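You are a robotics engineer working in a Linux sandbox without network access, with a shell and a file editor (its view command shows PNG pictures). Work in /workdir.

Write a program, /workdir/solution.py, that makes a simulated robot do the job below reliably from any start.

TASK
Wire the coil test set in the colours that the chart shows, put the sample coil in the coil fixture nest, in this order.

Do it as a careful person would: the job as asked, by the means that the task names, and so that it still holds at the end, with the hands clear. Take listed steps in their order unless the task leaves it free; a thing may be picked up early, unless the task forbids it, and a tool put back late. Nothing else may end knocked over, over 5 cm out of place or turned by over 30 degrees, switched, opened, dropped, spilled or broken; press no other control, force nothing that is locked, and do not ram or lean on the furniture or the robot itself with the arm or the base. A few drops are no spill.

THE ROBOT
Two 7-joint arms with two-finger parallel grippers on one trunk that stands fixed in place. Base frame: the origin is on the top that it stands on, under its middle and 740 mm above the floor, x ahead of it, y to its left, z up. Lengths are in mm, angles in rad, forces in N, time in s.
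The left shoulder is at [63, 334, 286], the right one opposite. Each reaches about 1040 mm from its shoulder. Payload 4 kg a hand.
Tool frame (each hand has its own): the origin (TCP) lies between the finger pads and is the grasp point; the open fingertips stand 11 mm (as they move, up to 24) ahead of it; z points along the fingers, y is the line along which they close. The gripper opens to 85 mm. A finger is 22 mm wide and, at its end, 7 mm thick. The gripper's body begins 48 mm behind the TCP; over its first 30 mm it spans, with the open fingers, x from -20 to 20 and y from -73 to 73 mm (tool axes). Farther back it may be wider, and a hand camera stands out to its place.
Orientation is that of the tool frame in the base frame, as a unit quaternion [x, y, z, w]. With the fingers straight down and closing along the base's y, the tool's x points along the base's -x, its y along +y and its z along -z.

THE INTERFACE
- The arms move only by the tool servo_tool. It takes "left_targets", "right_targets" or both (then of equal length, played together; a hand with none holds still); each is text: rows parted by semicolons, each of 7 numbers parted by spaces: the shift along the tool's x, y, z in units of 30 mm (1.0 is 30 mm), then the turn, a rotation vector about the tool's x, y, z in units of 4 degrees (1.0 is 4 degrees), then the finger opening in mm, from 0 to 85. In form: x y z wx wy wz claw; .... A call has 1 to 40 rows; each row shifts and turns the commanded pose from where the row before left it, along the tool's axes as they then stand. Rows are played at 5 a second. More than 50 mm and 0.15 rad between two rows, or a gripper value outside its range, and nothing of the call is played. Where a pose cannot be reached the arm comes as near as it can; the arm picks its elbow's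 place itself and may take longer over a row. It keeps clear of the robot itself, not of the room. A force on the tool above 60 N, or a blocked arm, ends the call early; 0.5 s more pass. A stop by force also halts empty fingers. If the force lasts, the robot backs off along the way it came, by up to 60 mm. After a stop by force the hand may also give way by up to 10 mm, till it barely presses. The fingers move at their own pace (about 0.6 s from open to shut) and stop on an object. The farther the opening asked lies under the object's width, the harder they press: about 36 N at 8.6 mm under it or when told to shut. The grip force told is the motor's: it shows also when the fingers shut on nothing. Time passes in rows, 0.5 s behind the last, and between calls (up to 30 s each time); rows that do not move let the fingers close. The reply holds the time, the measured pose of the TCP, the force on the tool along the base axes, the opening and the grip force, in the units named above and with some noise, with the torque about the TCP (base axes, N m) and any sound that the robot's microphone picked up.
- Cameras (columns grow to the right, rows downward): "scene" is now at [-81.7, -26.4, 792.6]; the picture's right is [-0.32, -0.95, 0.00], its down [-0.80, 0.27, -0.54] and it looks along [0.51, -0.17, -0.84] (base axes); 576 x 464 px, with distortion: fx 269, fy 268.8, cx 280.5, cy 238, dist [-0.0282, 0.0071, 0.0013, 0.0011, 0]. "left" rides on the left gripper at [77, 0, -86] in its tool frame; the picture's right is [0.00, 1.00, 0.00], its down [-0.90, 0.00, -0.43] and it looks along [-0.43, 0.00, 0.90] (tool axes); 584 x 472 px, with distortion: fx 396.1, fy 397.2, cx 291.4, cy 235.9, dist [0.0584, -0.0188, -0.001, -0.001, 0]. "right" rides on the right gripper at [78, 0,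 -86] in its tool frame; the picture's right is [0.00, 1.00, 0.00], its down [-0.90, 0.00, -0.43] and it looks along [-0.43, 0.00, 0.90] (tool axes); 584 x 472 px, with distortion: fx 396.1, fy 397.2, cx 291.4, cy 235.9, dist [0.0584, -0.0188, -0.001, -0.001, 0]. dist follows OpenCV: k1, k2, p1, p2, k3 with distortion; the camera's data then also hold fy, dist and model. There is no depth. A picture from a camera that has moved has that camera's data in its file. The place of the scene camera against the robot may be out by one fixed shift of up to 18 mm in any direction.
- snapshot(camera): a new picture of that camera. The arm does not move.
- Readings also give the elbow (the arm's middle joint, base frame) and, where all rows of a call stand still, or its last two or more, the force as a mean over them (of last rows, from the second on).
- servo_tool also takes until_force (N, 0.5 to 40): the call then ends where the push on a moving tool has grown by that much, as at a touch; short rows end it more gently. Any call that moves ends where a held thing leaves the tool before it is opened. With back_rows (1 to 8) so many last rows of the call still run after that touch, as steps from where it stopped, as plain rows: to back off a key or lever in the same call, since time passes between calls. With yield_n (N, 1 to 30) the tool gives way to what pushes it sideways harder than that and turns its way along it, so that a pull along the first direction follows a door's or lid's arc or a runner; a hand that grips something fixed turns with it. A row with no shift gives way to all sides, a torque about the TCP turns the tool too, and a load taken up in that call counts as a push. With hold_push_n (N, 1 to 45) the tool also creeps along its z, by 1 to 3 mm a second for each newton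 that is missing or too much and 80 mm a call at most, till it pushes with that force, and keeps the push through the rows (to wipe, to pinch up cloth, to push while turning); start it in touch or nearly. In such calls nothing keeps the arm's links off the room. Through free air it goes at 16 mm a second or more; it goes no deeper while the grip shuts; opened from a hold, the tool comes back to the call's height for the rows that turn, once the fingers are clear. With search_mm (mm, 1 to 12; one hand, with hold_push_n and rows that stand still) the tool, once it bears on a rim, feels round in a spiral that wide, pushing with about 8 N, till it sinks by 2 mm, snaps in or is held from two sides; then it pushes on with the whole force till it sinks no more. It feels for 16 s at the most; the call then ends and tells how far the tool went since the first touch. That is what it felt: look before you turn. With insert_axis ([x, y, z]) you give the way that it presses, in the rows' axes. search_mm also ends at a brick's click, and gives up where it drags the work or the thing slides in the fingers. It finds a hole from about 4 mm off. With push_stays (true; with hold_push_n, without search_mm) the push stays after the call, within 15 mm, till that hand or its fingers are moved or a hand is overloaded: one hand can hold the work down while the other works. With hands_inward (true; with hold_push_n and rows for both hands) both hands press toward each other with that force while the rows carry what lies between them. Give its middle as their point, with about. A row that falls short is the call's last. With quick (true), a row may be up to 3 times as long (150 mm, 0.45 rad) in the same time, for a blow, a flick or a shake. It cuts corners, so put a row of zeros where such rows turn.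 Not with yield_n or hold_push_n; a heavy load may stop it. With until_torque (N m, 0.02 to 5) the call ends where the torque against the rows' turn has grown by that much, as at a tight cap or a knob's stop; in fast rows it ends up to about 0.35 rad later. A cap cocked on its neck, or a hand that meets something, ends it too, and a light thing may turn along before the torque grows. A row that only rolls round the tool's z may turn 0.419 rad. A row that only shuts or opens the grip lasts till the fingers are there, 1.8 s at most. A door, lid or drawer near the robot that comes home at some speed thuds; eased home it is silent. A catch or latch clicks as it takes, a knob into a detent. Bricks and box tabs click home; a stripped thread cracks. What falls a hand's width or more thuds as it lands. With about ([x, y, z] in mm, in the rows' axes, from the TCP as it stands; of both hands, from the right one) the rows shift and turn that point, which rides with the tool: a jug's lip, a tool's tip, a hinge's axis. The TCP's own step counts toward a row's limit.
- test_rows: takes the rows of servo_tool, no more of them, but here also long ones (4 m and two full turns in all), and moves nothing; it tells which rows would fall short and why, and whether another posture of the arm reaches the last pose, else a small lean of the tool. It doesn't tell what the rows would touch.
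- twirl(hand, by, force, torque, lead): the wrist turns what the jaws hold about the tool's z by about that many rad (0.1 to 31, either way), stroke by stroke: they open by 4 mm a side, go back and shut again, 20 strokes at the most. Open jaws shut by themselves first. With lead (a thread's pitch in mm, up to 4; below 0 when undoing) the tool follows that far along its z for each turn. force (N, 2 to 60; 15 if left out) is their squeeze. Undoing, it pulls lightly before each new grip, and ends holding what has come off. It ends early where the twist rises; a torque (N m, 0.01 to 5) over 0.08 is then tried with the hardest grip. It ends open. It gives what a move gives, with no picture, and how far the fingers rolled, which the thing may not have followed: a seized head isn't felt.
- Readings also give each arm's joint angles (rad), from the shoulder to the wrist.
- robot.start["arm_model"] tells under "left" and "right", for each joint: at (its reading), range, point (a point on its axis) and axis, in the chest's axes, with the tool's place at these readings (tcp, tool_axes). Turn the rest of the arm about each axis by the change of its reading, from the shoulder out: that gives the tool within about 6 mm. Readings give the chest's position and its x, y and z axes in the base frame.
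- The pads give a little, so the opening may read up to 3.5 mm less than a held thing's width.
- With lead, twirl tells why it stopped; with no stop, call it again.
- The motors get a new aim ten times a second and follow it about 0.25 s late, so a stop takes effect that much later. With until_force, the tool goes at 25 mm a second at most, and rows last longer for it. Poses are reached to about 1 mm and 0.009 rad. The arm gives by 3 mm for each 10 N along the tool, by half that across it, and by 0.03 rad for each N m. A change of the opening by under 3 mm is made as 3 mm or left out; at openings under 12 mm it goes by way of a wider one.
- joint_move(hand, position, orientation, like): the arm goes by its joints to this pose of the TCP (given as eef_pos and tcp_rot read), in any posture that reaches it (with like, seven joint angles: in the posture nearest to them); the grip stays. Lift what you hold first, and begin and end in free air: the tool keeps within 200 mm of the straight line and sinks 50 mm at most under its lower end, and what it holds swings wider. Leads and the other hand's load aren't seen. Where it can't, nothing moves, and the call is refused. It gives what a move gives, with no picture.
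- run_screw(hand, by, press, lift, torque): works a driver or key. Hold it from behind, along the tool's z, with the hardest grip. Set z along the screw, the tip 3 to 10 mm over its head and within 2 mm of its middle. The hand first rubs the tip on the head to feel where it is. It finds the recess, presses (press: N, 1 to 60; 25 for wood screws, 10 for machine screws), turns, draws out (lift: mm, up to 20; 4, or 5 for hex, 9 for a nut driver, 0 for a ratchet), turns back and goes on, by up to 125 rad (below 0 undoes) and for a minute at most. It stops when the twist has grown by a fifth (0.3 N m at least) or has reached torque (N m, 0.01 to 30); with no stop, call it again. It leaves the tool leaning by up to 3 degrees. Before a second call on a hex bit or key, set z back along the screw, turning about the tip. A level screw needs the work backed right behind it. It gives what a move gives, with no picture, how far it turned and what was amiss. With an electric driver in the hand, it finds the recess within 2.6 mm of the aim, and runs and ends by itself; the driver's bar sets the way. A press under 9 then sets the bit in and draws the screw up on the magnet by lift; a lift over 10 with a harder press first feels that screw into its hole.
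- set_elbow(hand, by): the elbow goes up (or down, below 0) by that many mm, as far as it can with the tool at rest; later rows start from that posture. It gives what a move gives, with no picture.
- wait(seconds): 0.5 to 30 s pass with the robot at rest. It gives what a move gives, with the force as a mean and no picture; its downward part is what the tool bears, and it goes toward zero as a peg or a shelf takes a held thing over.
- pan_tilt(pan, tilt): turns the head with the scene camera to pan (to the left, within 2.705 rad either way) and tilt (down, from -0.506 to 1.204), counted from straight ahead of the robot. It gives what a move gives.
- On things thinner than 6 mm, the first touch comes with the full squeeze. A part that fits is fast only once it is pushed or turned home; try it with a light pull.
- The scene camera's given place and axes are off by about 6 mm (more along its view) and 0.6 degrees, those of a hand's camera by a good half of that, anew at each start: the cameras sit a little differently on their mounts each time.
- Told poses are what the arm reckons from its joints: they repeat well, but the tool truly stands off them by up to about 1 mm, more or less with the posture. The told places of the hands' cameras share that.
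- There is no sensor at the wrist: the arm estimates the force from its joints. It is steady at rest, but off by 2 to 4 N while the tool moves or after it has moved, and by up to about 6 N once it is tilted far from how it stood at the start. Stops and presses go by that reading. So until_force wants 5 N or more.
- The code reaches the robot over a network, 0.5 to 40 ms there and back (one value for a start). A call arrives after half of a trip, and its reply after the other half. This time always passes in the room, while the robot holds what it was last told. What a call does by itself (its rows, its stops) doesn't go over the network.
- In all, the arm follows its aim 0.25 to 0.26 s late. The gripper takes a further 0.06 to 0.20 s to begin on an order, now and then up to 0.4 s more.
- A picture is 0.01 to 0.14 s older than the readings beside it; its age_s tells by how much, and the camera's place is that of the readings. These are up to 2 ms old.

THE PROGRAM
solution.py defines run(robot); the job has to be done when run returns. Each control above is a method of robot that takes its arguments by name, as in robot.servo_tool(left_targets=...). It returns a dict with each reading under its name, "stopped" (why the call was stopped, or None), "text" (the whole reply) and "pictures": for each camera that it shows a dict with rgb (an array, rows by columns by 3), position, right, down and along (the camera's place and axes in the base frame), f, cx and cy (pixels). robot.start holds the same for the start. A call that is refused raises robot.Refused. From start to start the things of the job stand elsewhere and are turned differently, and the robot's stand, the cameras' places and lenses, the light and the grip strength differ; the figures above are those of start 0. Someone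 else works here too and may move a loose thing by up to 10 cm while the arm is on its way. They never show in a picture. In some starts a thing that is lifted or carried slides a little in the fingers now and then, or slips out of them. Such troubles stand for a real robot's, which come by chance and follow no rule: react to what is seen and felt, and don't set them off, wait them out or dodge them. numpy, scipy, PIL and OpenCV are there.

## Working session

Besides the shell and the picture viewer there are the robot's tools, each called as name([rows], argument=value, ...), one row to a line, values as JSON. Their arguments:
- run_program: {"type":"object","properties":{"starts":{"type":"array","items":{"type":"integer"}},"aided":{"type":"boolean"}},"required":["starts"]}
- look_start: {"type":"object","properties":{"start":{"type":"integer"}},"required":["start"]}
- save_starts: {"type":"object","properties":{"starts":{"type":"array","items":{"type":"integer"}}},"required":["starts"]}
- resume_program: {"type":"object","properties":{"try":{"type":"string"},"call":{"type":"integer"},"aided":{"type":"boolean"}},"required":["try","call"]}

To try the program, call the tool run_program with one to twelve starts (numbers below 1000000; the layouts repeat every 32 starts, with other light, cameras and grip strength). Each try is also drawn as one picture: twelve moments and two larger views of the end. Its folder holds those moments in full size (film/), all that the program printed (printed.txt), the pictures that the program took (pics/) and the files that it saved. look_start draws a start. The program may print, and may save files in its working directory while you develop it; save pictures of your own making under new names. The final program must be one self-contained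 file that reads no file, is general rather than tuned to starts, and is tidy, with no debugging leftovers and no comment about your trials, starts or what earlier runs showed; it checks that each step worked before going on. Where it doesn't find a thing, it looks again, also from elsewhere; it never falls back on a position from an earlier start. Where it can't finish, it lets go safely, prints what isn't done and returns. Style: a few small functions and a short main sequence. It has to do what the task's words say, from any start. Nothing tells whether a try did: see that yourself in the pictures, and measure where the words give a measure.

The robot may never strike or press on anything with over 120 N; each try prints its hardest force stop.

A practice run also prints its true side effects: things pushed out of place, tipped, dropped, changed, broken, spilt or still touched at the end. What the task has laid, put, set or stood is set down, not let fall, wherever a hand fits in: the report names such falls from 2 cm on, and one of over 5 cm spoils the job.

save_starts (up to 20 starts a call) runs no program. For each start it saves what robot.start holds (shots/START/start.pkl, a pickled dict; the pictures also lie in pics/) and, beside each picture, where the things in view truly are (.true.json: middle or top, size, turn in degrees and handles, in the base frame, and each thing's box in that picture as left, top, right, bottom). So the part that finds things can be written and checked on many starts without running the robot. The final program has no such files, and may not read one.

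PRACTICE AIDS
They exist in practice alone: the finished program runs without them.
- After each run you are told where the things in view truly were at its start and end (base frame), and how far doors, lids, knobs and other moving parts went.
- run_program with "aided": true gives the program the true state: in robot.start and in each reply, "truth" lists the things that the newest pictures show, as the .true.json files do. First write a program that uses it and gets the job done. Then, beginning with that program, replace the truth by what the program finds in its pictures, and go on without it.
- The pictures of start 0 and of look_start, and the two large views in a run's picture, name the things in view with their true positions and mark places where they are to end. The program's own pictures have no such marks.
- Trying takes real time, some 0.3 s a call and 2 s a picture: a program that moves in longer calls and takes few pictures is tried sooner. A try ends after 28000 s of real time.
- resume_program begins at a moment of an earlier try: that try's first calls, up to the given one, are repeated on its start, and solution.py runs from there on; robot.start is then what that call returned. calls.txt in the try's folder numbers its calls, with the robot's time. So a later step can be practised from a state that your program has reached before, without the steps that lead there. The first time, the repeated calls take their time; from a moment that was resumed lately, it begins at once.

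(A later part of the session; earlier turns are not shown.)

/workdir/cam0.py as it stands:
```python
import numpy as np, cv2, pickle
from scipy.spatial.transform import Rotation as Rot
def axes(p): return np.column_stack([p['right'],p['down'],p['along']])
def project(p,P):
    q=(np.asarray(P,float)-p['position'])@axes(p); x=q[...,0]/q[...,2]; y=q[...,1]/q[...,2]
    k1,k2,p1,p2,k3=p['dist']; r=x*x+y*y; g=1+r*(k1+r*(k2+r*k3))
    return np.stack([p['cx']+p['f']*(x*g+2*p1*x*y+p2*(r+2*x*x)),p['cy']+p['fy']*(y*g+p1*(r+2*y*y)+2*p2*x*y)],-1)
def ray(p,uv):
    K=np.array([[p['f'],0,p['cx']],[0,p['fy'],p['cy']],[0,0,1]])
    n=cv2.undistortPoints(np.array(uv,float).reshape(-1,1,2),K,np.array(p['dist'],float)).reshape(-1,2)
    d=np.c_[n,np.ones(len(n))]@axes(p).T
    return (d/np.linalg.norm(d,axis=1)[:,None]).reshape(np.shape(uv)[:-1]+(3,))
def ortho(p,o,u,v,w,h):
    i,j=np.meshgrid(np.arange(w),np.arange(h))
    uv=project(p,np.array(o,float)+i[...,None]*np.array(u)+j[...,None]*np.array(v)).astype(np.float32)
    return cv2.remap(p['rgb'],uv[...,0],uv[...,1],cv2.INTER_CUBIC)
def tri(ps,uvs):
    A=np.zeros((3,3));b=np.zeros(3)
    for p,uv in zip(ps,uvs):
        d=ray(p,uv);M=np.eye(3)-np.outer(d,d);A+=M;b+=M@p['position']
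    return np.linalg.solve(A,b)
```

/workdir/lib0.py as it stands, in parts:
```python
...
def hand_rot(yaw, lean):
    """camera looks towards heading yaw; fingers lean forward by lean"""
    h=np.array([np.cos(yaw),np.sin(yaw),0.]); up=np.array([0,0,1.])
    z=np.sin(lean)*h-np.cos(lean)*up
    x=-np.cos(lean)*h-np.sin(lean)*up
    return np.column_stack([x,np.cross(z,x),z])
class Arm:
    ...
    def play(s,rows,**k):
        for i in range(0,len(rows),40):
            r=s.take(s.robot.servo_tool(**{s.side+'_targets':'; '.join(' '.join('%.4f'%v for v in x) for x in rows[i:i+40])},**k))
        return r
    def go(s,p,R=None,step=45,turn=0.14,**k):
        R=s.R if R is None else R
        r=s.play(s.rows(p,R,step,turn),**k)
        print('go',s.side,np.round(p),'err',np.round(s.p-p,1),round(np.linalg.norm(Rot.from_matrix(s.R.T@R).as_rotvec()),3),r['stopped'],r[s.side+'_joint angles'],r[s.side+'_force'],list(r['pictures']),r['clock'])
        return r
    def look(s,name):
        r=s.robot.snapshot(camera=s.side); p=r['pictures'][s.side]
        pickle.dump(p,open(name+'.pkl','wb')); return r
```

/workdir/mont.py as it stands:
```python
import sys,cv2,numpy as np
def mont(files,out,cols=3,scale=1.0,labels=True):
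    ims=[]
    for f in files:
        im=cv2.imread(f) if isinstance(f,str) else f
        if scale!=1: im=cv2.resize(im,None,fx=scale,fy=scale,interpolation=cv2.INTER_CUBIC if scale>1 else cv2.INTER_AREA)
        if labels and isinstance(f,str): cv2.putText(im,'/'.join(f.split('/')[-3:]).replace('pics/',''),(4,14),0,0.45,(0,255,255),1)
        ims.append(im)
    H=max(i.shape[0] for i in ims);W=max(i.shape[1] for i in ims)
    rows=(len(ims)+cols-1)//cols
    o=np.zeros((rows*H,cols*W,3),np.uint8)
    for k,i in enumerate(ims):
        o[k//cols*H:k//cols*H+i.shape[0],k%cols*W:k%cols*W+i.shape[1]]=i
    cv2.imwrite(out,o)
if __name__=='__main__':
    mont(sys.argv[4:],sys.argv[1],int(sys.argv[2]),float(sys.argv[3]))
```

View /workdir/v/a.png

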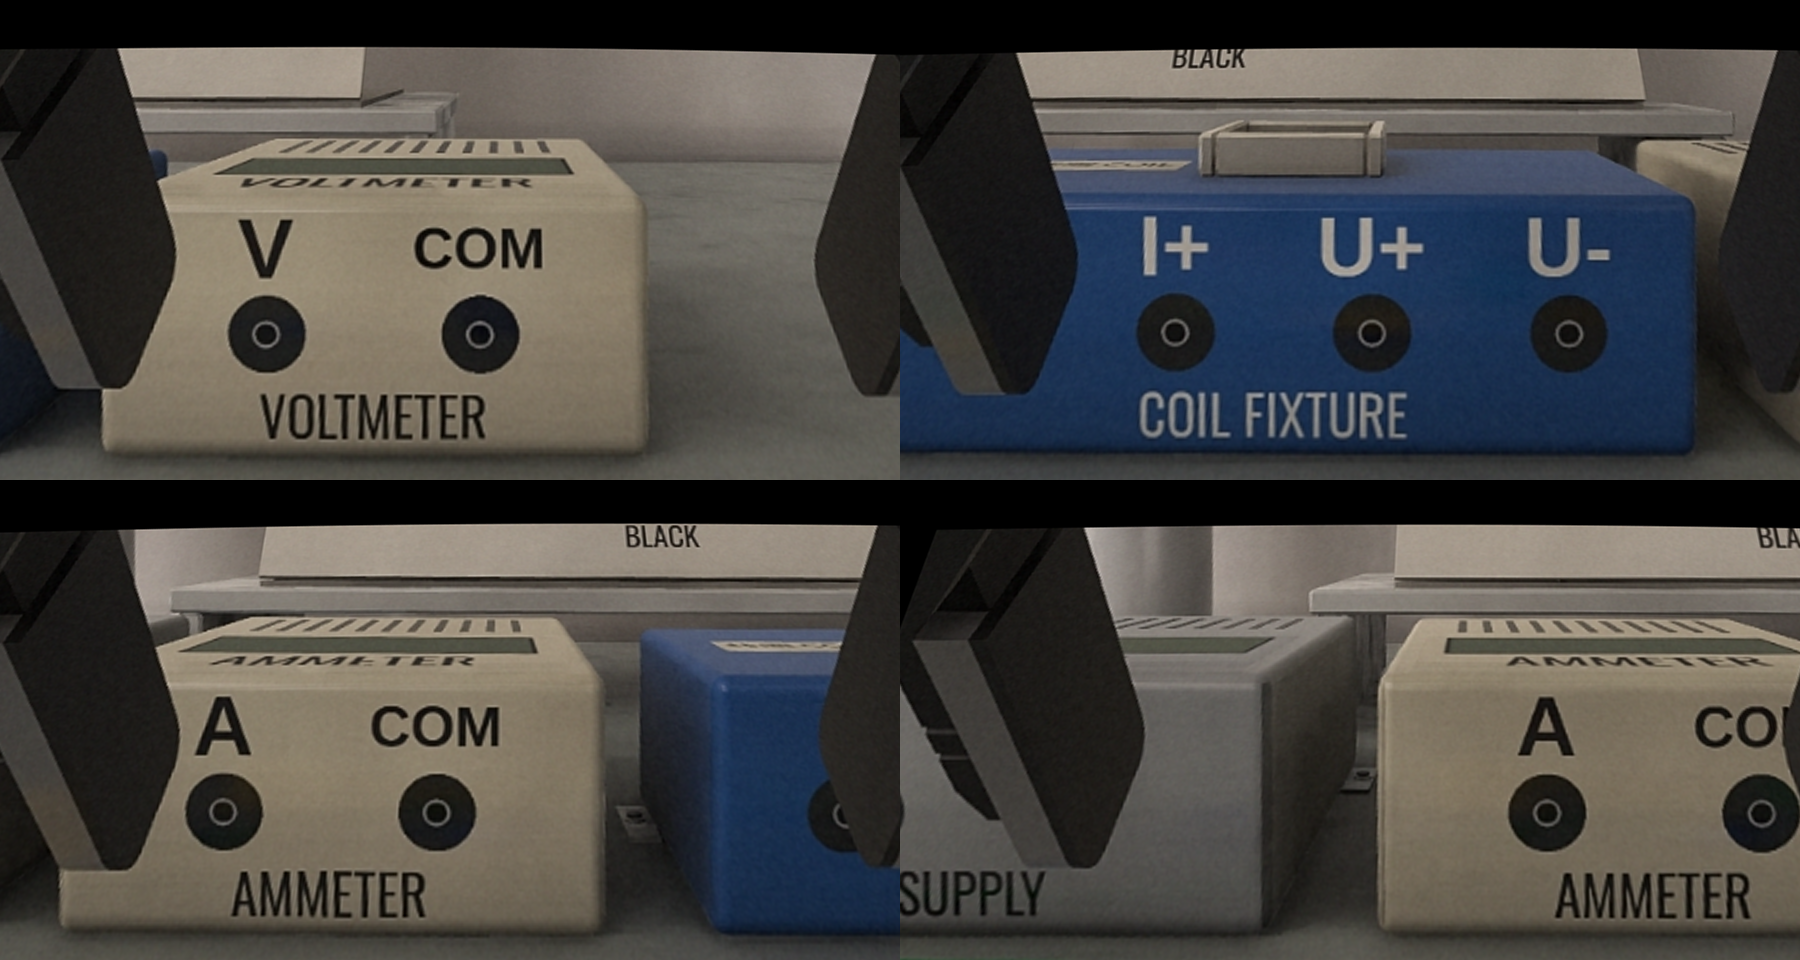

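View /workdir/v/b.png

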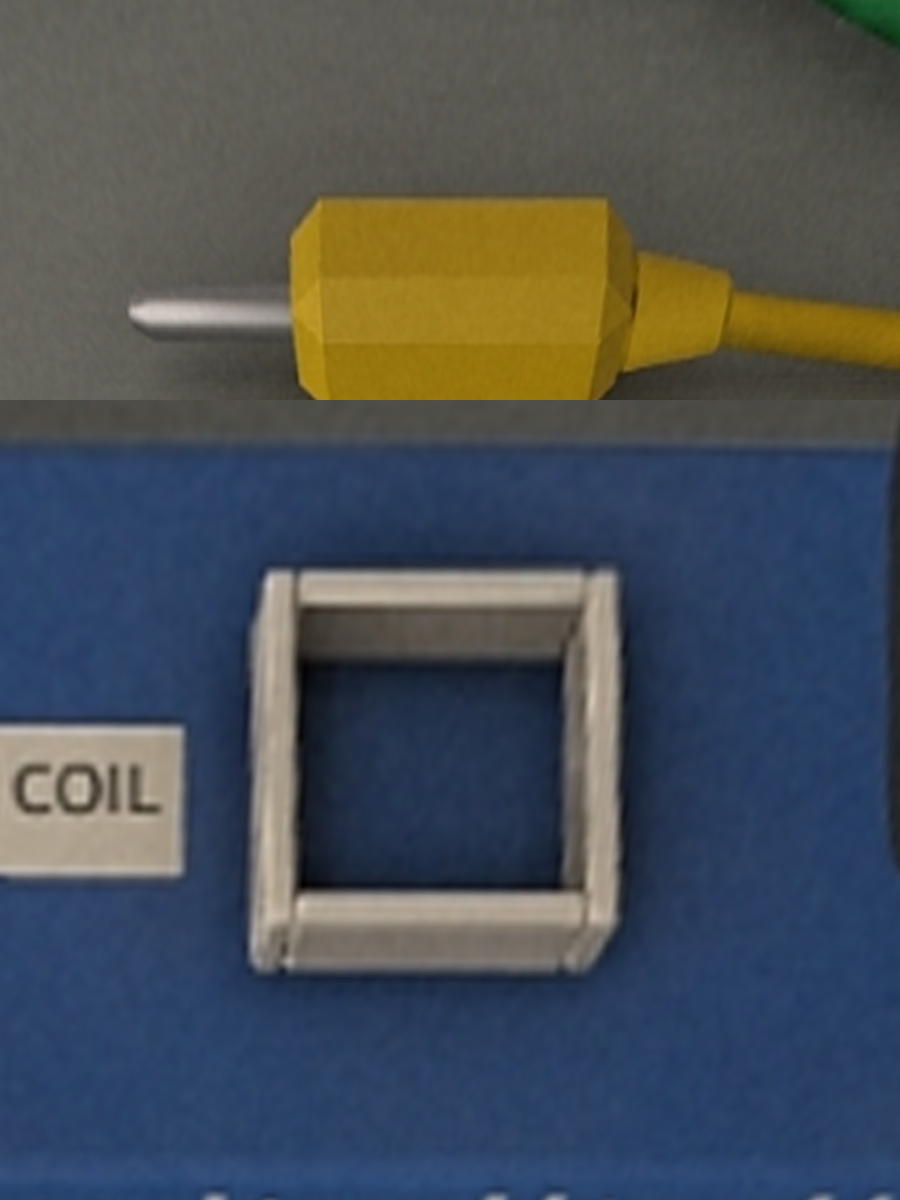

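```bash
cd /workdir; cat > cal0.py <<'E'
from cam0 import *
from scipy.optimize import least_squares
L=lambda n:pickle.load(open(f'runs/004_start0/{n}.pkl','rb'))
pics=[L(n) for n in 'f0 f1 f2 f3 f4 top plug'.split()]
def tmpl(res):
    n=int(12/res); g=(np.arange(-n*4-1.5,n*4+2,1))[:(2*n+1)*4]*res/4
    r=np.hypot(*np.meshgrid(g,g)); t=np.where(r<9,0.,1.); t[(r>2.4)&(r<3.3)]=0.8
    return cv2.resize(t.astype(np.float32),(2*n+1,2*n+1),interpolation=cv2.INTER_AREA)
obs=[]
for k,p in enumerate(pics):
    res=.5; o=np.array([100,-108,60.]);u=np.array([res,0,0]);v=np.array([0,0,-res])
    im=ortho(p,o,u,v,1400,120).max(2).astype(np.float32)
    T=cv2.GaussianBlur(tmpl(res),(0,0),1); n=len(T)//2
    m=cv2.matchTemplate(im,T,cv2.TM_CCOEFF_NORMED)
    pk=np.argwhere((m==cv2.dilate(m,np.ones((21,21))))&(m>.7))
    for j,i in pk:
        if not(0<j<m.shape[0]-1 and 0<i<m.shape[1]-1): continue
        sub=lambda a,b,c:0.5*(a-c)/(a-2*b+c)
        P=o+(i+n+sub(*m[j,i-1:i+2]))*u+(j+n+sub(*m[j-1:j+2,i]))*v
        print(k,P.round(1),m[j,i].round(2)); obs.append((k,P,project(p,P)))
xs=np.array([140,197,315,366,460,507,555,602,693,747])
obs=[(k,int(np.argmin(abs(xs-P[0]))),uv) for k,P,uv in obs]
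def fix(p,c):
    A=axes(p); B=A@Rot.from_rotvec(c[3:]).as_matrix()
    return dict(p,position=p['position']+A@c[:3],right=B[:,0],down=B[:,1],along=B[:,2])
def f(z):
    S=np.c_[z[6:16],np.full(10,z[16]),np.full(10,z[17])]
    return np.r_[np.concatenate([project(fix(pics[k],z[:6]),S[i])-uv for k,i,uv in obs]),z[:3]/20,z[3:6]/.03,(z[6:16]-xs)/100]
r=least_squares(f,np.r_[np.zeros(6),xs,-108,30],loss='soft_l1',x_scale='jac')
np.set_printoptions(suppress=True,precision=3)
print(r.x); print(r.fun[:2*len(obs)].reshape(-1,2).round(1).tolist())
pickle.dump(r.x,open('cal0.pkl','wb'))
f4=fix(pics[4],r.x[:6]); top=fix(pics[5],r.x[:6]);pl=fix(pics[6],r.x[:6])
im=ortho(f4,[255,-190,6.5],[.1,0,0],[0,-.1,0],900,400)
im2=ortho(pl,[710,-180,6.5],[.1,0,0],[0,-.1,0],900,400)
cv2.imwrite('v/b.png',np.vstack([im,im2])[...,::-1])
E
python3 cal0.py
```

```text
0 [ 312.7 -108.    28.2] 0.98
0 [ 363.4 -108.    28. ] 0.98
0 [ 460.9 -108.    27.5] 0.97
0 [ 507.7 -108.    27.3] 0.96
0 [ 554.6 -108.    27. ] 0.97
0 [ 601.6 -108.    26.8] 0.97
0 [ 699.9 -108.    26.4] 0.98
0 [ 750.7 -108.    26. ] 0.82
1 [ 693.7 -108.    29.1] 0.96
1 [ 745.1 -108.    29. ] 0.96
2 [ 505.9 -108.    29.5] 0.95
2 [ 553.2 -108.    29.4] 0.94
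2 [ 600.5 -108.    29.2] 0.95
2 [ 699.2 -108.    28.7] 0.83
3 [ 313.4 -108.    29.7] 0.96
3 [ 364.7 -108.    29.5] 0.96
3 [ 510.9 -108.    28.8] 0.81
4 [ 315.9 -108.    29.4] 0.96
4 [ 367.3 -108.    29.2] 0.85
5 [ 202.7 -108.    33.4] 0.96
5 [ 313.8 -108.    32.7] 0.97
5 [ 364.6 -108.    32.3] 0.98
5 [ 462.2 -108.    31.5] 0.96
5 [ 509.1 -108.    31.2] 0.94
5 [ 556.1 -108.    30.9] 0.94
5 [ 603.4 -108.    30.5] 0.95
5 [ 702. -108.   30.] 0.97
[   3.991    5.836   11.41    -0.002    0.004   -0.004  140.     200.412
  310.362  360.368  456.465  502.259  548.437  594.514  690.289  740.275
 -100.405   30.779]
[[-0.1, -0.1], [-0.1, -0.1], [-0.1, 0.0], [0.1, 0.0], [-0.1, -0.0], [-0.1, 0.0], [0.2, 0.0], [-0.3, 0.1], [-0.0, 0.6], [0.2, 0.4], [0.0, -0.1], [0.0, -0.1], [0.1, -0.0], [-0.2, 0.4], [-0.4, -0.3], [-0.3, -0.3], [-0.2, 0.1], [0.4, -0.4], [0.2, -0.3], [0.0, 0.1], [0.2, 0.1], [0.2, 0.1], [0.1, 0.0], [0.2, 0.0], [0.0, -0.1], [-0.0, -0.1], [0.2, -0.2]]
```

View /workdir/v/b.png

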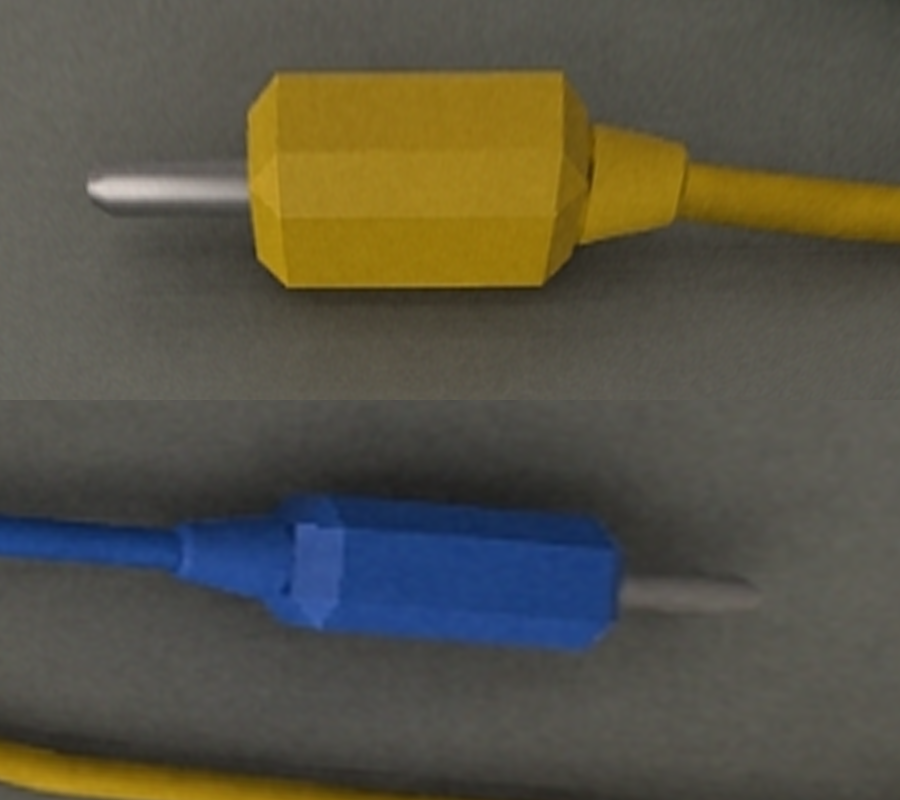

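```bash
cd /workdir; cat > kin0.py <<'E'
import numpy as np,pickle,cv2
from scipy.spatial.transform import Rotation as Rot
def rod(w): return cv2.Rodrigues(np.asarray(w,float))[0]
class Kin:
    def __init__(s,start,side):
        m=start['arm_model'][side]; c=np.array(start['chest position'])
        s.at=np.array(m['at']); s.lim=np.array(m['range'])[:,1]; s.lo=np.array(m['range'])[:,0]
        s.pt=np.array(m['point'])+c; s.ax=np.array(m['axis']); s.ax/=np.linalg.norm(s.ax,axis=1)[:,None]
        s.tcp=np.array(m['tcp'])+c; s.R0=np.array(m['tool_axes']).T
    def fk(s,q):
        R=np.eye(3);t=np.zeros(3);P=[];A=[]
        for p,a,d in zip(s.pt,s.ax,q-s.at):
            P.append(R@p+t);A.append(R@a); Q=rod(a*d); t=t+R@(p-Q@p); R=R@Q
        return R@s.tcp+t,R@s.R0,np.array(P),np.array(A)
    def ik(s,p,R,q,n=60):
        q=np.array(q,float)
        for _ in range(n):
            t,Q,P,A=s.fk(q); e=np.r_[(p-t)/300,cv2.Rodrigues(R@Q.T)[0].ravel()]
            if np.linalg.norm(e)<1e-3: return q
            J=np.vstack([np.cross(A,t-P).T/300,A.T])
            d=J.T@np.linalg.solve(J@J.T+1e-3*np.eye(6),e)
            q=np.clip(q+d*min(1,.5/abs(d).max()),s.lo+.03,s.lim-.03)
        return None
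E
python3 - <<'E'
from kin0 import *
from lib0 import hand_rot
np.set_printoptions(suppress=True,precision=2,linewidth=150)
st=pickle.load(open('shots/0/start.pkl','rb'))
for side in('right','left'):
    k=Kin(st,side); t,R,P,A=k.fk(np.zeros(7)); print(side,t,'\n',R,'\n',P,'\n',A)
k=Kin(st,'right')
print(k.fk(np.array([0.103, 0.84, 0.323, 1.669, -1.023, 1.068, -0.73]))[0],k.fk(np.array([0.443, 1.147, 0.777, 0.775, -0.698, 1.408, -3.067]))[0])
for s in range(32):
    d=pickle.load(open(f'shots/{s}/start.pkl','rb'))
    print(s,np.array(d['left_eef_pos']),np.array(d['right_eef_pos']),np.array(d['left_joint angles']),np.array(d['right_joint angles']))
E
```

```text
right [  60.03 -328.76 1330.56] 
 [[-1.  0.  0.]
 [-0. -1. -0.]
 [ 0. -0.  1.]] 
 [[  60.   -330.1   157.6 ]
 [  59.98 -335.49  285.9 ]
 [  59.95 -341.86  496.33]
 [  59.95 -335.41  706.72]
 [  59.96 -329.05  915.19]
 [  60.01 -328.89 1021.06]
 [  59.98 -328.77 1188.46]] 
 [[ 0.  0.  1.]
 [-0.  1.  0.]
 [-0. -0. -1.]
 [-0.  1. -0.]
 [-0. -0. -1.]
 [-0.  1.  0.]
 [-0.  0. -1.]]
left [  59.95  328.72 1330.59] 
 [[-1. -0. -0.]
 [ 0. -1.  0.]
 [-0.  0.  1.]] 
 [[  60.    329.9   157.6 ]
 [  59.99  335.23  285.9 ]
 [  59.97  341.68  496.3 ]
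 [  59.99  335.26  706.65]
 [  59.97  328.92  915.17]
 [  59.97  328.77 1021.09]
 [  60.    328.62 1188.59]] 
 [[ 0.  0. -1.]
 [ 0.  1.  0.]
 [ 0. -0.  1.]
 [-0.  1. -0.]
 [-0.  0.  1.]
 [ 0.  1.  0.]
 [-0.  0.  1.]]
[ 559.26 -199.92   69.08] [ 720.53 -192.03   90.64]
0 [459.8  -6.9 377. ] [ 456.7 -456.4  346.2] [ 0.6   0.54 -0.21  0.93  0.1   1.69  2.38] [ 0.39  0.33  0.99  1.47 -0.28  1.49 -2.54]
1 [451.2 435.8 289.2] [375.8  15.8 296.7] [ 0.63  0.48  1.36  1.65 -0.48  1.4  -2.35] [ 0.87  0.39  0.07  1.4  -0.03  1.35  2.34]
2 [370.2  70.7 370.4] [ 452.9 -437.8  292.7] [ 0.6   0.22 -0.12  1.4   0.03  1.52  2.42] [ 0.4   0.33  0.91  1.63 -0.26  1.31 -2.59]
3 [458.5  34.4 377.1] [ 433.2 -328.1  269.2] [ 0.55  0.46 -0.16  1.05  0.07  1.64  2.45] [-0.92  0.75 -1.64  1.74  0.75  1.49  2.32]
4 [495.9 526.2 297.7] [376.6  -2.1 368.2] [ 0.14  0.52  0.94  1.38 -0.41  1.45 -2.35] [ 0.84  0.34  0.06  1.24 -0.02  1.55  2.36]
5 [455.3  64.8 376.9] [ 495.6 -416.4  322.4] [ 0.43  0.41 -0.27  1.13  0.11  1.61  2.47] [ 0.54  0.49  1.2   1.44 -0.46  1.51 -2.5 ]
6 [456.5  57.2 377. ] [ 482.4 -453.3  346.6] [ 0.52  0.41 -0.14  1.11  0.05  1.62  2.5 ] [ 0.45  0.47  1.2   1.39 -0.43  1.57 -2.43]
7 [458.9  32.6 377.2] [ 449.1 -401.6  347.1] [ 0.56  0.46 -0.14  1.04  0.07  1.64  2.46] [ 0.6   0.28  1.05  1.53 -0.24  1.48 -2.68]
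8 [457.6  45.2 376.9] [ 359.8 -286.5  347.2] [ 0.53  0.44 -0.15  1.08  0.07  1.63  2.48] [ 1.98 -0.56  1.19  1.77  0.51  1.59  2.3 ]
9 [455.2  66.9 376.9] [ 353.6 -292.7  371.2] [ 0.41  0.41 -0.3   1.13  0.12  1.61  2.46] [ 1.93 -0.54  1.13  1.72  0.48  1.66  2.33]
10 [459.5   8.4 377. ] [ 499.7 -408.2  304.5] [ 0.56  0.51 -0.22  0.97  0.1   1.67  2.4 ] [ 0.54  0.5   1.15  1.48 -0.45  1.46 -2.52]
11 [459.5  10.7 377.1] [ 439.1 -474.3  344.5] [ 0.59  0.5  -0.17  0.98  0.08  1.67  2.42] [ 0.33  0.29  0.95  1.5  -0.24  1.47 -2.52]
12 [459.5   7.5 360.9] [ 393.9 -374.5  326.9] [ 0.7   0.49  0.04  1.03 -0.02  1.61  2.48] [ 1.89 -0.68  1.27  1.75  0.64  1.62  2.48]
13 [459.4  15.6 367.2] [ 368.7 -274.6  332.5] [ 0.68  0.48  0.04  1.03 -0.02  1.63  2.49] [ 2.06 -0.56  1.25  1.79  0.53  1.55  2.27]
14 [456.7  45.7 377.2] [ 469.  -497.1  320.7] [ 0.53  0.43 -0.15  1.08  0.06  1.63  2.48] [ 0.19  0.39  0.86  1.45 -0.29  1.44 -2.46]
15 [458.8  37.  377.1] [ 348.9 -299.7  346.9] [ 0.59  0.45 -0.08  1.06  0.04  1.64  2.48] [ 1.91 -0.57  1.13  1.8   0.51  1.61  2.3 ]
16 [543.5   6.5 283.8] [ 460.1 -482.4  321.4] [ 0.47  0.71 -0.28  0.93  0.18  1.53  2.45] [ 0.25  0.35  0.88  1.49 -0.27  1.42 -2.5 ]
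17 [459.8  17.6 370.1] [ 411.4 -355.3  305.7] [ 0.68  0.48  0.04  1.03 -0.02  1.63  2.49] [ 2.   -0.7   1.33  1.76  0.68  1.57  2.41]
18 [459.7   8.  360.6] [ 489.7 -467.1  312.4] [ 0.69  0.49  0.04  1.03 -0.02  1.62  2.48] [ 0.26  0.42  0.88  1.44 -0.33  1.43 -2.52]
19 [460.   -7.3 376.9] [ 524.7 -523.3  280.4] [ 0.81  0.53  0.23  0.94 -0.12  1.69  2.52] [ 0.03  0.54  0.73  1.32 -0.36  1.4  -2.45]
20 [459.8  12.8 377.3] [ 465.6 -442.2  329.8] [ 0.63  0.49 -0.07  0.99  0.04  1.66  2.45] [ 0.52  0.41  1.18  1.5  -0.38  1.48 -2.47]
21 [458.9  26.2 376.5] [ 336.4 -312.7  362.4] [ 0.47  0.49 -0.34  1.02  0.16  1.66  2.38] [ 1.62 -0.4   1.09  1.78  0.35  1.55  2.57]
22 [458.5  30.5 377.5] [ 410.3 -356.1  270.3] [ 0.6   0.46 -0.07  1.04  0.03  1.65  2.48] [ 1.03  0.46  1.58  1.85 -0.48  1.32 -2.46]
23 [542.8  28.3 308.1] [ 438.5 -447.8  351.7] [ 0.42  0.67 -0.31  0.92  0.19  1.57  2.47] [ 0.46  0.27  1.02  1.51 -0.23  1.48 -2.57]
24 [459.1  21.8 362.7] [ 425.8 -444.8  346.5] [ 0.67  0.47  0.03  1.07 -0.02  1.61  2.5 ] [ 0.58  0.27  1.17  1.57 -0.25  1.47 -2.54]
25 [387.8 492.8 367.4] [375.1  30.  308.9] [-0.17  0.12  0.34  1.54 -0.04  1.49 -2.63] [ 0.85  0.41  0.01  1.33 -0.    1.4   2.29]
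26 [455.8  59.1 376.8] [ 506.3 -421.8  308. ] [ 0.43  0.42 -0.29  1.11  0.12  1.62  2.45] [ 0.48  0.51  1.12  1.44 -0.46  1.47 -2.51]
27 [455.2  62.4 377.6] [ 423.  -341.7  284.5] [ 0.42  0.41 -0.3   1.12  0.12  1.62  2.46] [ 2.09 -0.76  1.37  1.78  0.74  1.55  2.33]
28 [543.5 -13.7 285.9] [ 479.1 -540.5  283.2] [ 0.49  0.75 -0.33  0.86  0.22  1.57  2.41] [-0.05  0.44  0.64  1.44 -0.27  1.35 -2.43]
29 [456.7  52.2 362.8] [ 418.5 -406.9  284.4] [ 0.51  0.42 -0.17  1.15  0.07  1.58  2.48] [ 0.84  0.45  1.52  1.78 -0.46  1.36 -2.36]
30 [450.  386.4 290.9] [375.9  15.1 345.8] [ 0.65  0.33  1.07  1.68 -0.29  1.31 -2.66] [ 0.83  0.38  0.    1.26 -0.    1.5   2.32]
31 [542.9  25.7 290.2] [ 390.9 -445.3  363.2] [ 0.39  0.69 -0.39  0.96  0.24  1.53  2.44] [ 0.86  0.33  1.62  1.61 -0.33  1.55 -2.37]
```

```bash
cd /workdir; cat lib0.py > solution.py; cat >> solution.py <<'E'
D=np.radians
def hd(a): return np.array([np.cos(a),np.sin(a),0])
def run(robot):
    a=Arm(robot,'right'); b=Arm(robot,'left')
    b.go([460,100,450])
    for i,(p,yaw,lean) in enumerate([([560,-260,160],90,30),([620,-200,110],135,20),([450,-200,110],45,20),([540,-150,70],90,0),([540,-220,70],90,40)]):
        a.go(p,hand_rot(D(yaw),D(lean))); a.look('c%d'%i)
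    lean=D(15); R=hand_rot(D(-5),lean)
    a.claw=13; a.go([760,-265,60],R); a.look('empty')
    a.go([760,-265,33],R)
    r=a.go([760,-265,15],R,step=1,until_force=5); print(r['text'])
    print(robot.wait(seconds=.5)['text'])
    a.claw=30; a.go([760,-265,60],R)
    body=np.array([756,-201,6.5])-3*hd(D(-5))
    g=body-6*hd(D(-5)); g[2]=1.5+23.5*np.cos(lean)+11*np.sin(lean)
    a.go(g+[0,0,40],R); a.look('above'); a.go(g,R,step=10); a.look('at')
    a.claw=0; r=a.play([[0]*6+[0]]); print(r['text']); a.look('shut')
    a.go(g+[0,0,40],R,step=15); a.look('lifted')
    R=hand_rot(D(90),lean)
    r=a.go([745,-175,g[2]+24.3],R,step=15); print(r['text']); a.look('before')
    a.go([745,-145,g[2]+24.3],R,step=15); a.look('near')
E
```

```text
(no output)
```

run_program(starts=[0])

```text
start 0: the program ran to its end; ended at 31 s after 29 calls; force stops 0; side effects: kelvin blue lead b is still touched; picture: runs/005_start0/film.png
truly, at the start (base frame, mm): red lead middle [581.0, -318.0, 2.0]; red plug middle [314.0, -314.0, 7.0], turned 89.0 degrees; red plug middle [848.0, -322.0, 7.0], turned -91.0 degrees; black lead middle [455.0, -301.0, 2.0]; black plug middle [188.0, -305.0, 7.0], turned 91.0 degrees; black plug middle [722.0, -296.0, 7.0], turned -89.0 degrees; yellow lead middle [565.0, -213.0, 3.0]; yellow plug middle [298.0, -209.0, 7.0], turned 90.0 degrees; yellow plug middle [830.0, -236.0, 7.0], turned -98.0 degrees; green lead middle [345.0, -173.0, 3.0]; green plug middle [89.0, -120.0, 7.0], turned 93.0 degrees; green plug middle [603.0, -225.0, 7.0], turned -91.0 degrees; blue lead middle [490.0, -179.0, 2.0]; blue plug middle [224.0, -156.0, 7.0], turned 86.0 degrees; blue plug middle [756.0, -201.0, 7.0], turned -95.0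 degrees; sample coil middle [898.0, -132.0, 21.0], turned 22.0 degrees
truly, at the end (base frame, mm): red lead middle [581.0, -318.0, 2.0]; red plug middle [314.0, -314.0, 7.0], turned 89.0 degrees; black lead middle [455.0, -301.0, 2.0]; black plug middle [188.0, -305.0, 7.0], turned 91.0 degrees; black plug middle [722.0, -296.0, 7.0], turned -89.0 degrees; yellow lead middle [565.0, -213.0, 3.0]; yellow plug middle [298.0, -209.0, 7.0], turned 90.0 degrees; yellow plug middle [830.0, -236.0, 7.0], turned -98.0 degrees; green lead middle [345.0, -173.0, 3.0]; green plug middle [89.0, -120.0, 7.0], turned 93.0 degrees; green plug middle [603.0, -225.0, 7.0], turned -91.0 degrees; blue lead middle [535.0, -197.0, 11.0]; blue plug middle [273.0, -159.0, 7.0], turned 79.0 degrees; blue plug middle [745.0, -135.0, 31.0], turned -1.0 degrees; sample coil middle [898.0, -132.0, 21.0], turned 22.0 degrees; coil fixture nest top [530.0, -45.0, 62.0], turned 0.0 degrees
98]
go right [ 760 -265   60] err [-0.4  0.5  0.7] 0.007 None [0.546, 1.187, 1.087, 1.136, -1.1, 1.082, -2.768] [-1.3, -0.4, 0.9] [] 22.1
go right [ 747. -200.   67.] err [ 0.3 -0.8 -0.9] 0.005 None [0.648, 1.182, 1.093, 1.131, -1.066, 1.094, -2.885] [-0.2, 0.8, 0.5] [] 23.0
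go right [ 747. -200.   27.] err [-0.1  0.4  0.4] 0.004 None [0.649, 1.237, 1.077, 1.15, -1.119, 1.044, -2.855] [-0.8, 1.1, 0.3] [] 24.3
clock: 25.4
left_eef_pos: [460.3, 99.0, 448.9]
left_tcp_rot: [0.0, 1.0, 0.0, 0.0]
left_force: [0.1, -1.8, 0.6]
left_mean force: [0.13, -1.8, 0.6]
left_wrist_torque: [0.52, 0.02, 0.16]
left_gripper_width: 85.3
left_grip_force: 0.1
left_joint angles: [0.408, 0.398, -0.209, 0.909, 0.084, 1.841, 2.562]
left_elbow: [211.1, 271.1, 673.9]
right_eef_pos: [747.3, -199.9, 27.4]
right_tcp_rot: [0.045, 0.99, -0.007, 0.132]
right_force: [-0.2, 0.4, 0.6]
right_mean force: [-0.34, 0.64, 0.43]
right_wrist_torque: [-0.07, 0.04, -0.14]
right_gripper_width: 13.2
right_grip_force: 35.8
right_joint angles: [0.653, 1.237, 1.079, 1.157, -1.122, 1.033, -2.861]
right_elbow: [382.0, -94.0, 417.9]
right joints allow a turn about the tool's z of: [0.175, -6.283]
chest position: [0.0, -0.1, 285.9]
chest axes: [[1.0, 0.0, 0.0], [0.0, 1.0, 0.0], [0.0, 0.0, 1.0]]
head pan, tilt: [-0.325, 0.998]
go right [ 747. -200.   67.] err [0.2 0.3 0.5] 0.007 None [0.648, 1.18, 1.098, 1.127, -1.072, 1.103, -2.882] [-1.0, 0.9, 0.1] [] 26.6
go right [ 745. -175.   51.] err [-0.7 -0.6 -0.2] 0.006 None [0.316, 1.229, 0.731, 0.735, -0.967, 1.393, -1.36] [-1.2, 0.0, 0.8] [] 29.5
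clock: 29.5
left_eef_pos: [460.2, 99.1, 449.0]
left_tcp_rot: [0.0, 1.0, 0.0, 0.0]
left_force: [-0.1, -1.7, 0.5]
left_wrist_torque: [0.53, 0.0, 0.17]
left_gripper_width: 85.3
left_grip_force: 0.0
left_joint angles: [0.408, 0.398, -0.209, 0.911, 0.084, 1.841, 2.562]
left_elbow: [211.1, 271.1, 673.9]
right_eef_pos: [744.3, -175.6, 51.1]
right_tcp_rot: [-0.7, 0.702, 0.092, 0.095]
right_force: [-1.2, 0.0, 0.8]
right_wrist_torque: [0.23, -0.11, -0.1]
right_gripper_width: 13.2
right_grip_force: 36.2
right_joint angles: [0.316, 1.229, 0.731, 0.735, -0.967, 1.393, -1.36]
right_elbow: [440.1, -212.9, 423.1]
right joints allow a turn about the tool's z of: [1.745, -4.712]
chest position: [0.0, -0.1, 285.9]
chest axes: [[1.0, 0.0, 0.0], [0.0, 1.0, 0.0], [0.0, 0.0, 1.0]]
head pan, tilt: [-0.325, 0.998]
go right [ 745. -145.   51.] err [ 0.4  1.  -0.3] 0.007 None [0.349, 1.241, 0.724, 0.695, -0.963, 1.393, -1.424] [-0.7, -0.3, 1.4] [] 30.8
```

```bash
cd /workdir; grep -E '^go|right_(eef|force|mean|gripper_w)|stop|touch' runs/005_start0/printed.txt | head -30| cut -c1-200; python3 mont.py v/a.png 3 1.1 $(ls runs/005_start0/pics/*right.png | tail -6)
```

```text
go left [460 100 450] err [ 0.4 -1.2 -1.4] 0.002 None [0.41, 0.4, -0.209, 0.909, 0.084, 1.841, 2.562] [0.7, -2.0, 0.2] [] 1.9
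go right [ 560 -260  160] err [ 0.5 -0.2 -0.2] 0.003 None [0.044, 0.674, 0.349, 1.573, -0.784, 1.211, -0.925] [-2.2, 0.2, 2.9] [] 4.8
go right [ 620 -200  110] err [-0.3  0.2 -0.1] 0.004 None [0.195, 0.977, 0.265, 1.004, -0.469, 1.456, -0.681] [-1.6, -0.3, 0.8] [] 6.5
go right [ 450 -200  110] err [0.6 0.1 0.2] 0.006 None [0.527, 0.419, 0.468, 2.236, -1.072, 0.461, -1.517] [-0.6, 0.2, 1.0] [] 9.4
go right [ 540 -150   70] err [-0.9 -0.4 -0.7] 0.011 None [0.689, 0.792, 0.546, 1.599, -0.482, 0.894, -1.532] [-1.2, 0.4, 0.8] [] 11.3
go right [ 540 -220   70] err [ 0.   0.  -0.2] 0.007 None [-0.106, 0.84, 0.131, 1.717, -0.967, 1.035, -0.663] [-1.8, -1.1, 1.0] [] 13.1
go right [ 760 -265   60] err [ 0.   0.1 -0.3] 0.007 None [0.548, 1.197, 1.105, 1.127, -1.114, 1.1, -2.77] [-2.5, 1.1, 0.4] [] 16.2
go right [ 760 -265   33] err [-0.5 -0.8  0.6] 0.006 None [0.536, 1.225, 1.07, 1.145, -1.14, 1.058, -2.744] [-1.2, 1.0, 0.7] [] 17.1
go right [ 760 -265   15] err [ 0.3 -0.7 11.3] 0.006 stopped in row 11 (right hand): the force on the tool changed by as much as was asked; the commanded pose now lies on the row's line, as far along 
right_eef_pos: [760.3, -265.7, 26.3]
right_force: [-1.4, 1.3, 1.4]
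right_gripper_width: 13.2
stopped in row 11 (right hand): the force on the tool changed by as much as was asked; the commanded pose now lies on the row's line, as far along as the tool got
right_eef_pos: [760.5, -265.8, 26.3]
right_force: [-1.0, 1.2, 0.8]
right_mean force: [-1.19, 1.2, 0.99]
right_gripper_width: 13.2
go right [ 760 -265   60] err [-0.4  0.5  0.7] 0.007 None [0.546, 1.187, 1.087, 1.136, -1.1, 1.082, -2.768] [-1.3, -0.4, 0.9] [] 22.1
go right [ 747. -200.   67.] err [ 0.3 -0.8 -0.9] 0.005 None [0.648, 1.182, 1.093, 1.131, -1.066, 1.094, -2.885] [-0.2, 0.8, 0.5] [] 23.0
go right [ 747. -200.   27.] err [-0.1  0.4  0.4] 0.004 None [0.649, 1.237, 1.077, 1.15, -1.119, 1.044, -2.855] [-0.8, 1.1, 0.3] [] 24.3
right_eef_pos: [747.3, -199.9, 27.4]
right_force: [-0.2, 0.4, 0.6]
right_mean force: [-0.34, 0.64, 0.43]
right_gripper_width: 13.2
go right [ 747. -200.   67.] err [0.2 0.3 0.5] 0.007 None [0.648, 1.18, 1.098, 1.127, -1.072, 1.103, -2.882] [-1.0, 0.9, 0.1] [] 26.6
go right [ 745. -175.   51.] err [-0.7 -0.6 -0.2] 0.006 None [0.316, 1.229, 0.731, 0.735, -0.967, 1.393, -1.36] [-1.2, 0.0, 0.8] [] 29.5
right_eef_pos: [744.3, -175.6, 51.1]
right_force: [-1.2, 0.0, 0.8]
right_gripper_width: 13.2
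go right [ 745. -145.   51.] err [ 0.4  1.  -0.3] 0.007 None [0.349, 1.241, 0.724, 0.695, -0.963, 1.393, -1.424] [-0.7, -0.3, 1.4] [] 30.8
```

View /workdir/v/a.png

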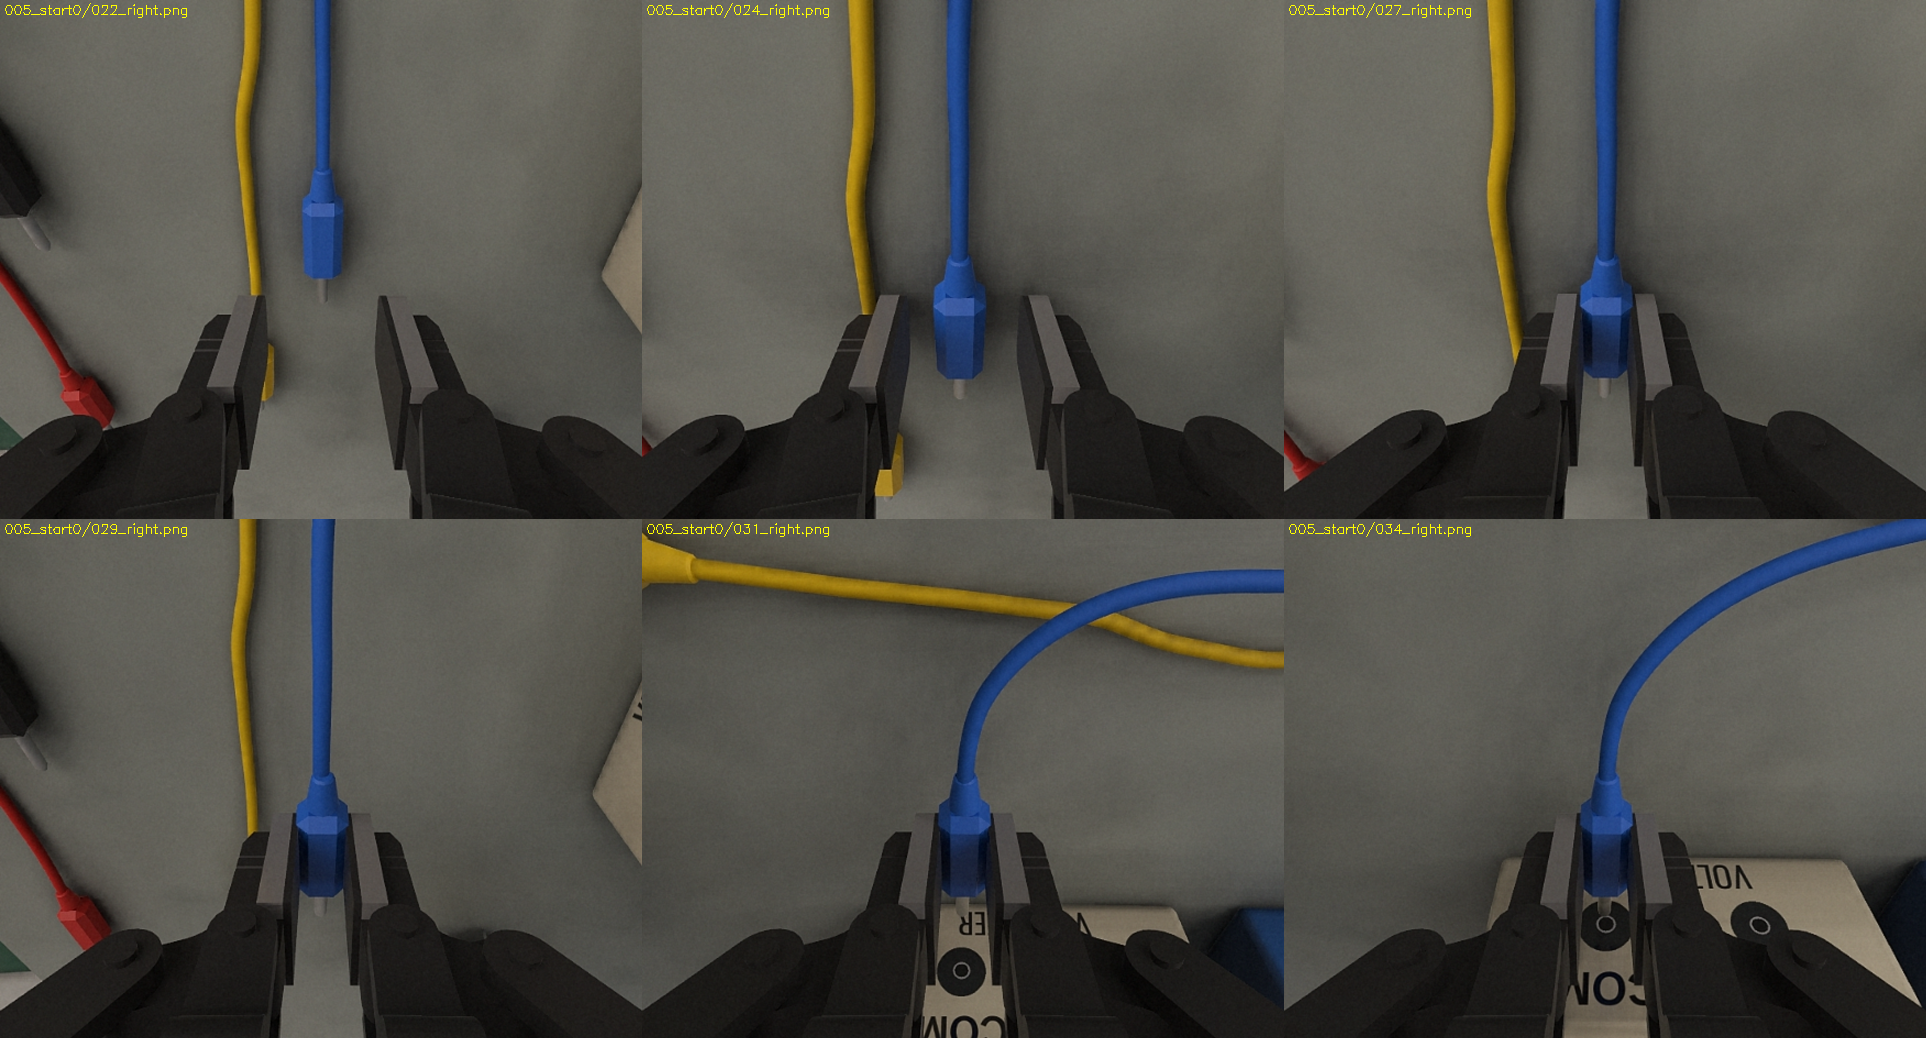

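View /workdir/runs/005_start0/film.png

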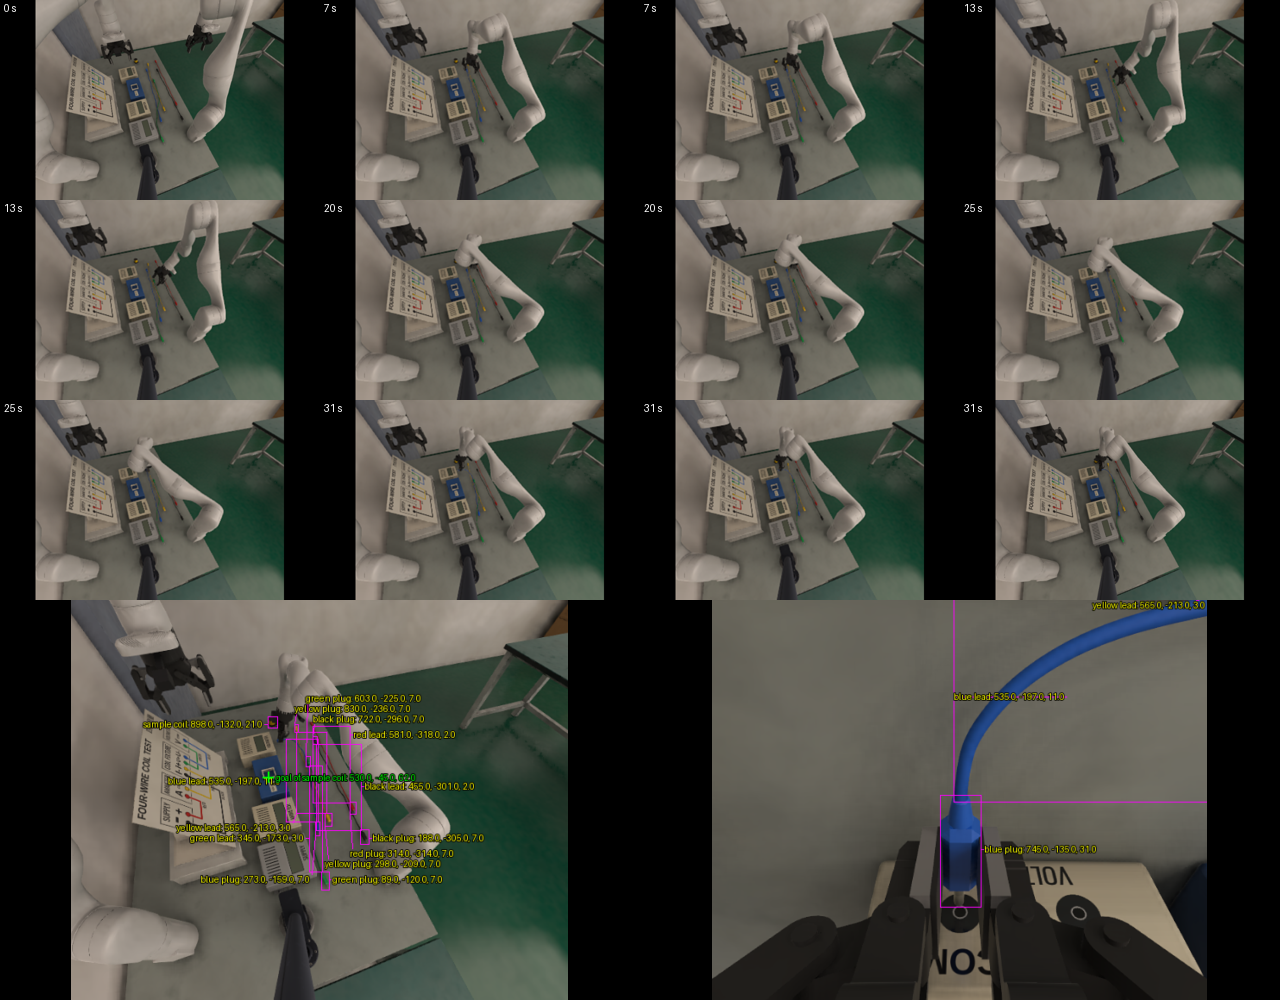

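```bash
cd /workdir; cat lib0.py > solution.py; cat >> solution.py <<'E'
D=np.radians
def run(robot):
    a=Arm(robot,'right'); a.claw=0
    R=hand_rot(D(90),D(15)); P=np.array([745,-145,51.2])
    def rep(tag,r): print('#',tag,a.p,r['right_force'],r['right_gripper_width'],r['stopped'],[l for l in r['text'].split('\n') if 'sound' in l or 'hear' in l or 'click' in l])
    for dx,dz in [(0,0),(1.2,0),(2.4,0),(0,-1.5),(0,1.5),(0,3)]:
        p=P+[dx,0,dz]
        a.go(p,R); r=a.go(p,R); rep('start %s %s'%(dx,dz),r)
        r=a.go(p+[0,24,0],R,step=2,until_force=8); rep('touch',r)
        if dx==0 and dz==0:
            a.look('touch'); print(r['text'])
            r=a.go(p+[0,27,0],R,step=2,until_force=30); rep('push',r); print(r['text']); a.look('home')
            r=a.go(a.p+[0,-18,0],R,step=2,until_force=8); rep('pull',r)
        r=a.go(a.p*[1,0,1]+[0,-145,0],R,step=4); rep('back',r)
    a.look('end')
E
```

```text
(no output)
```

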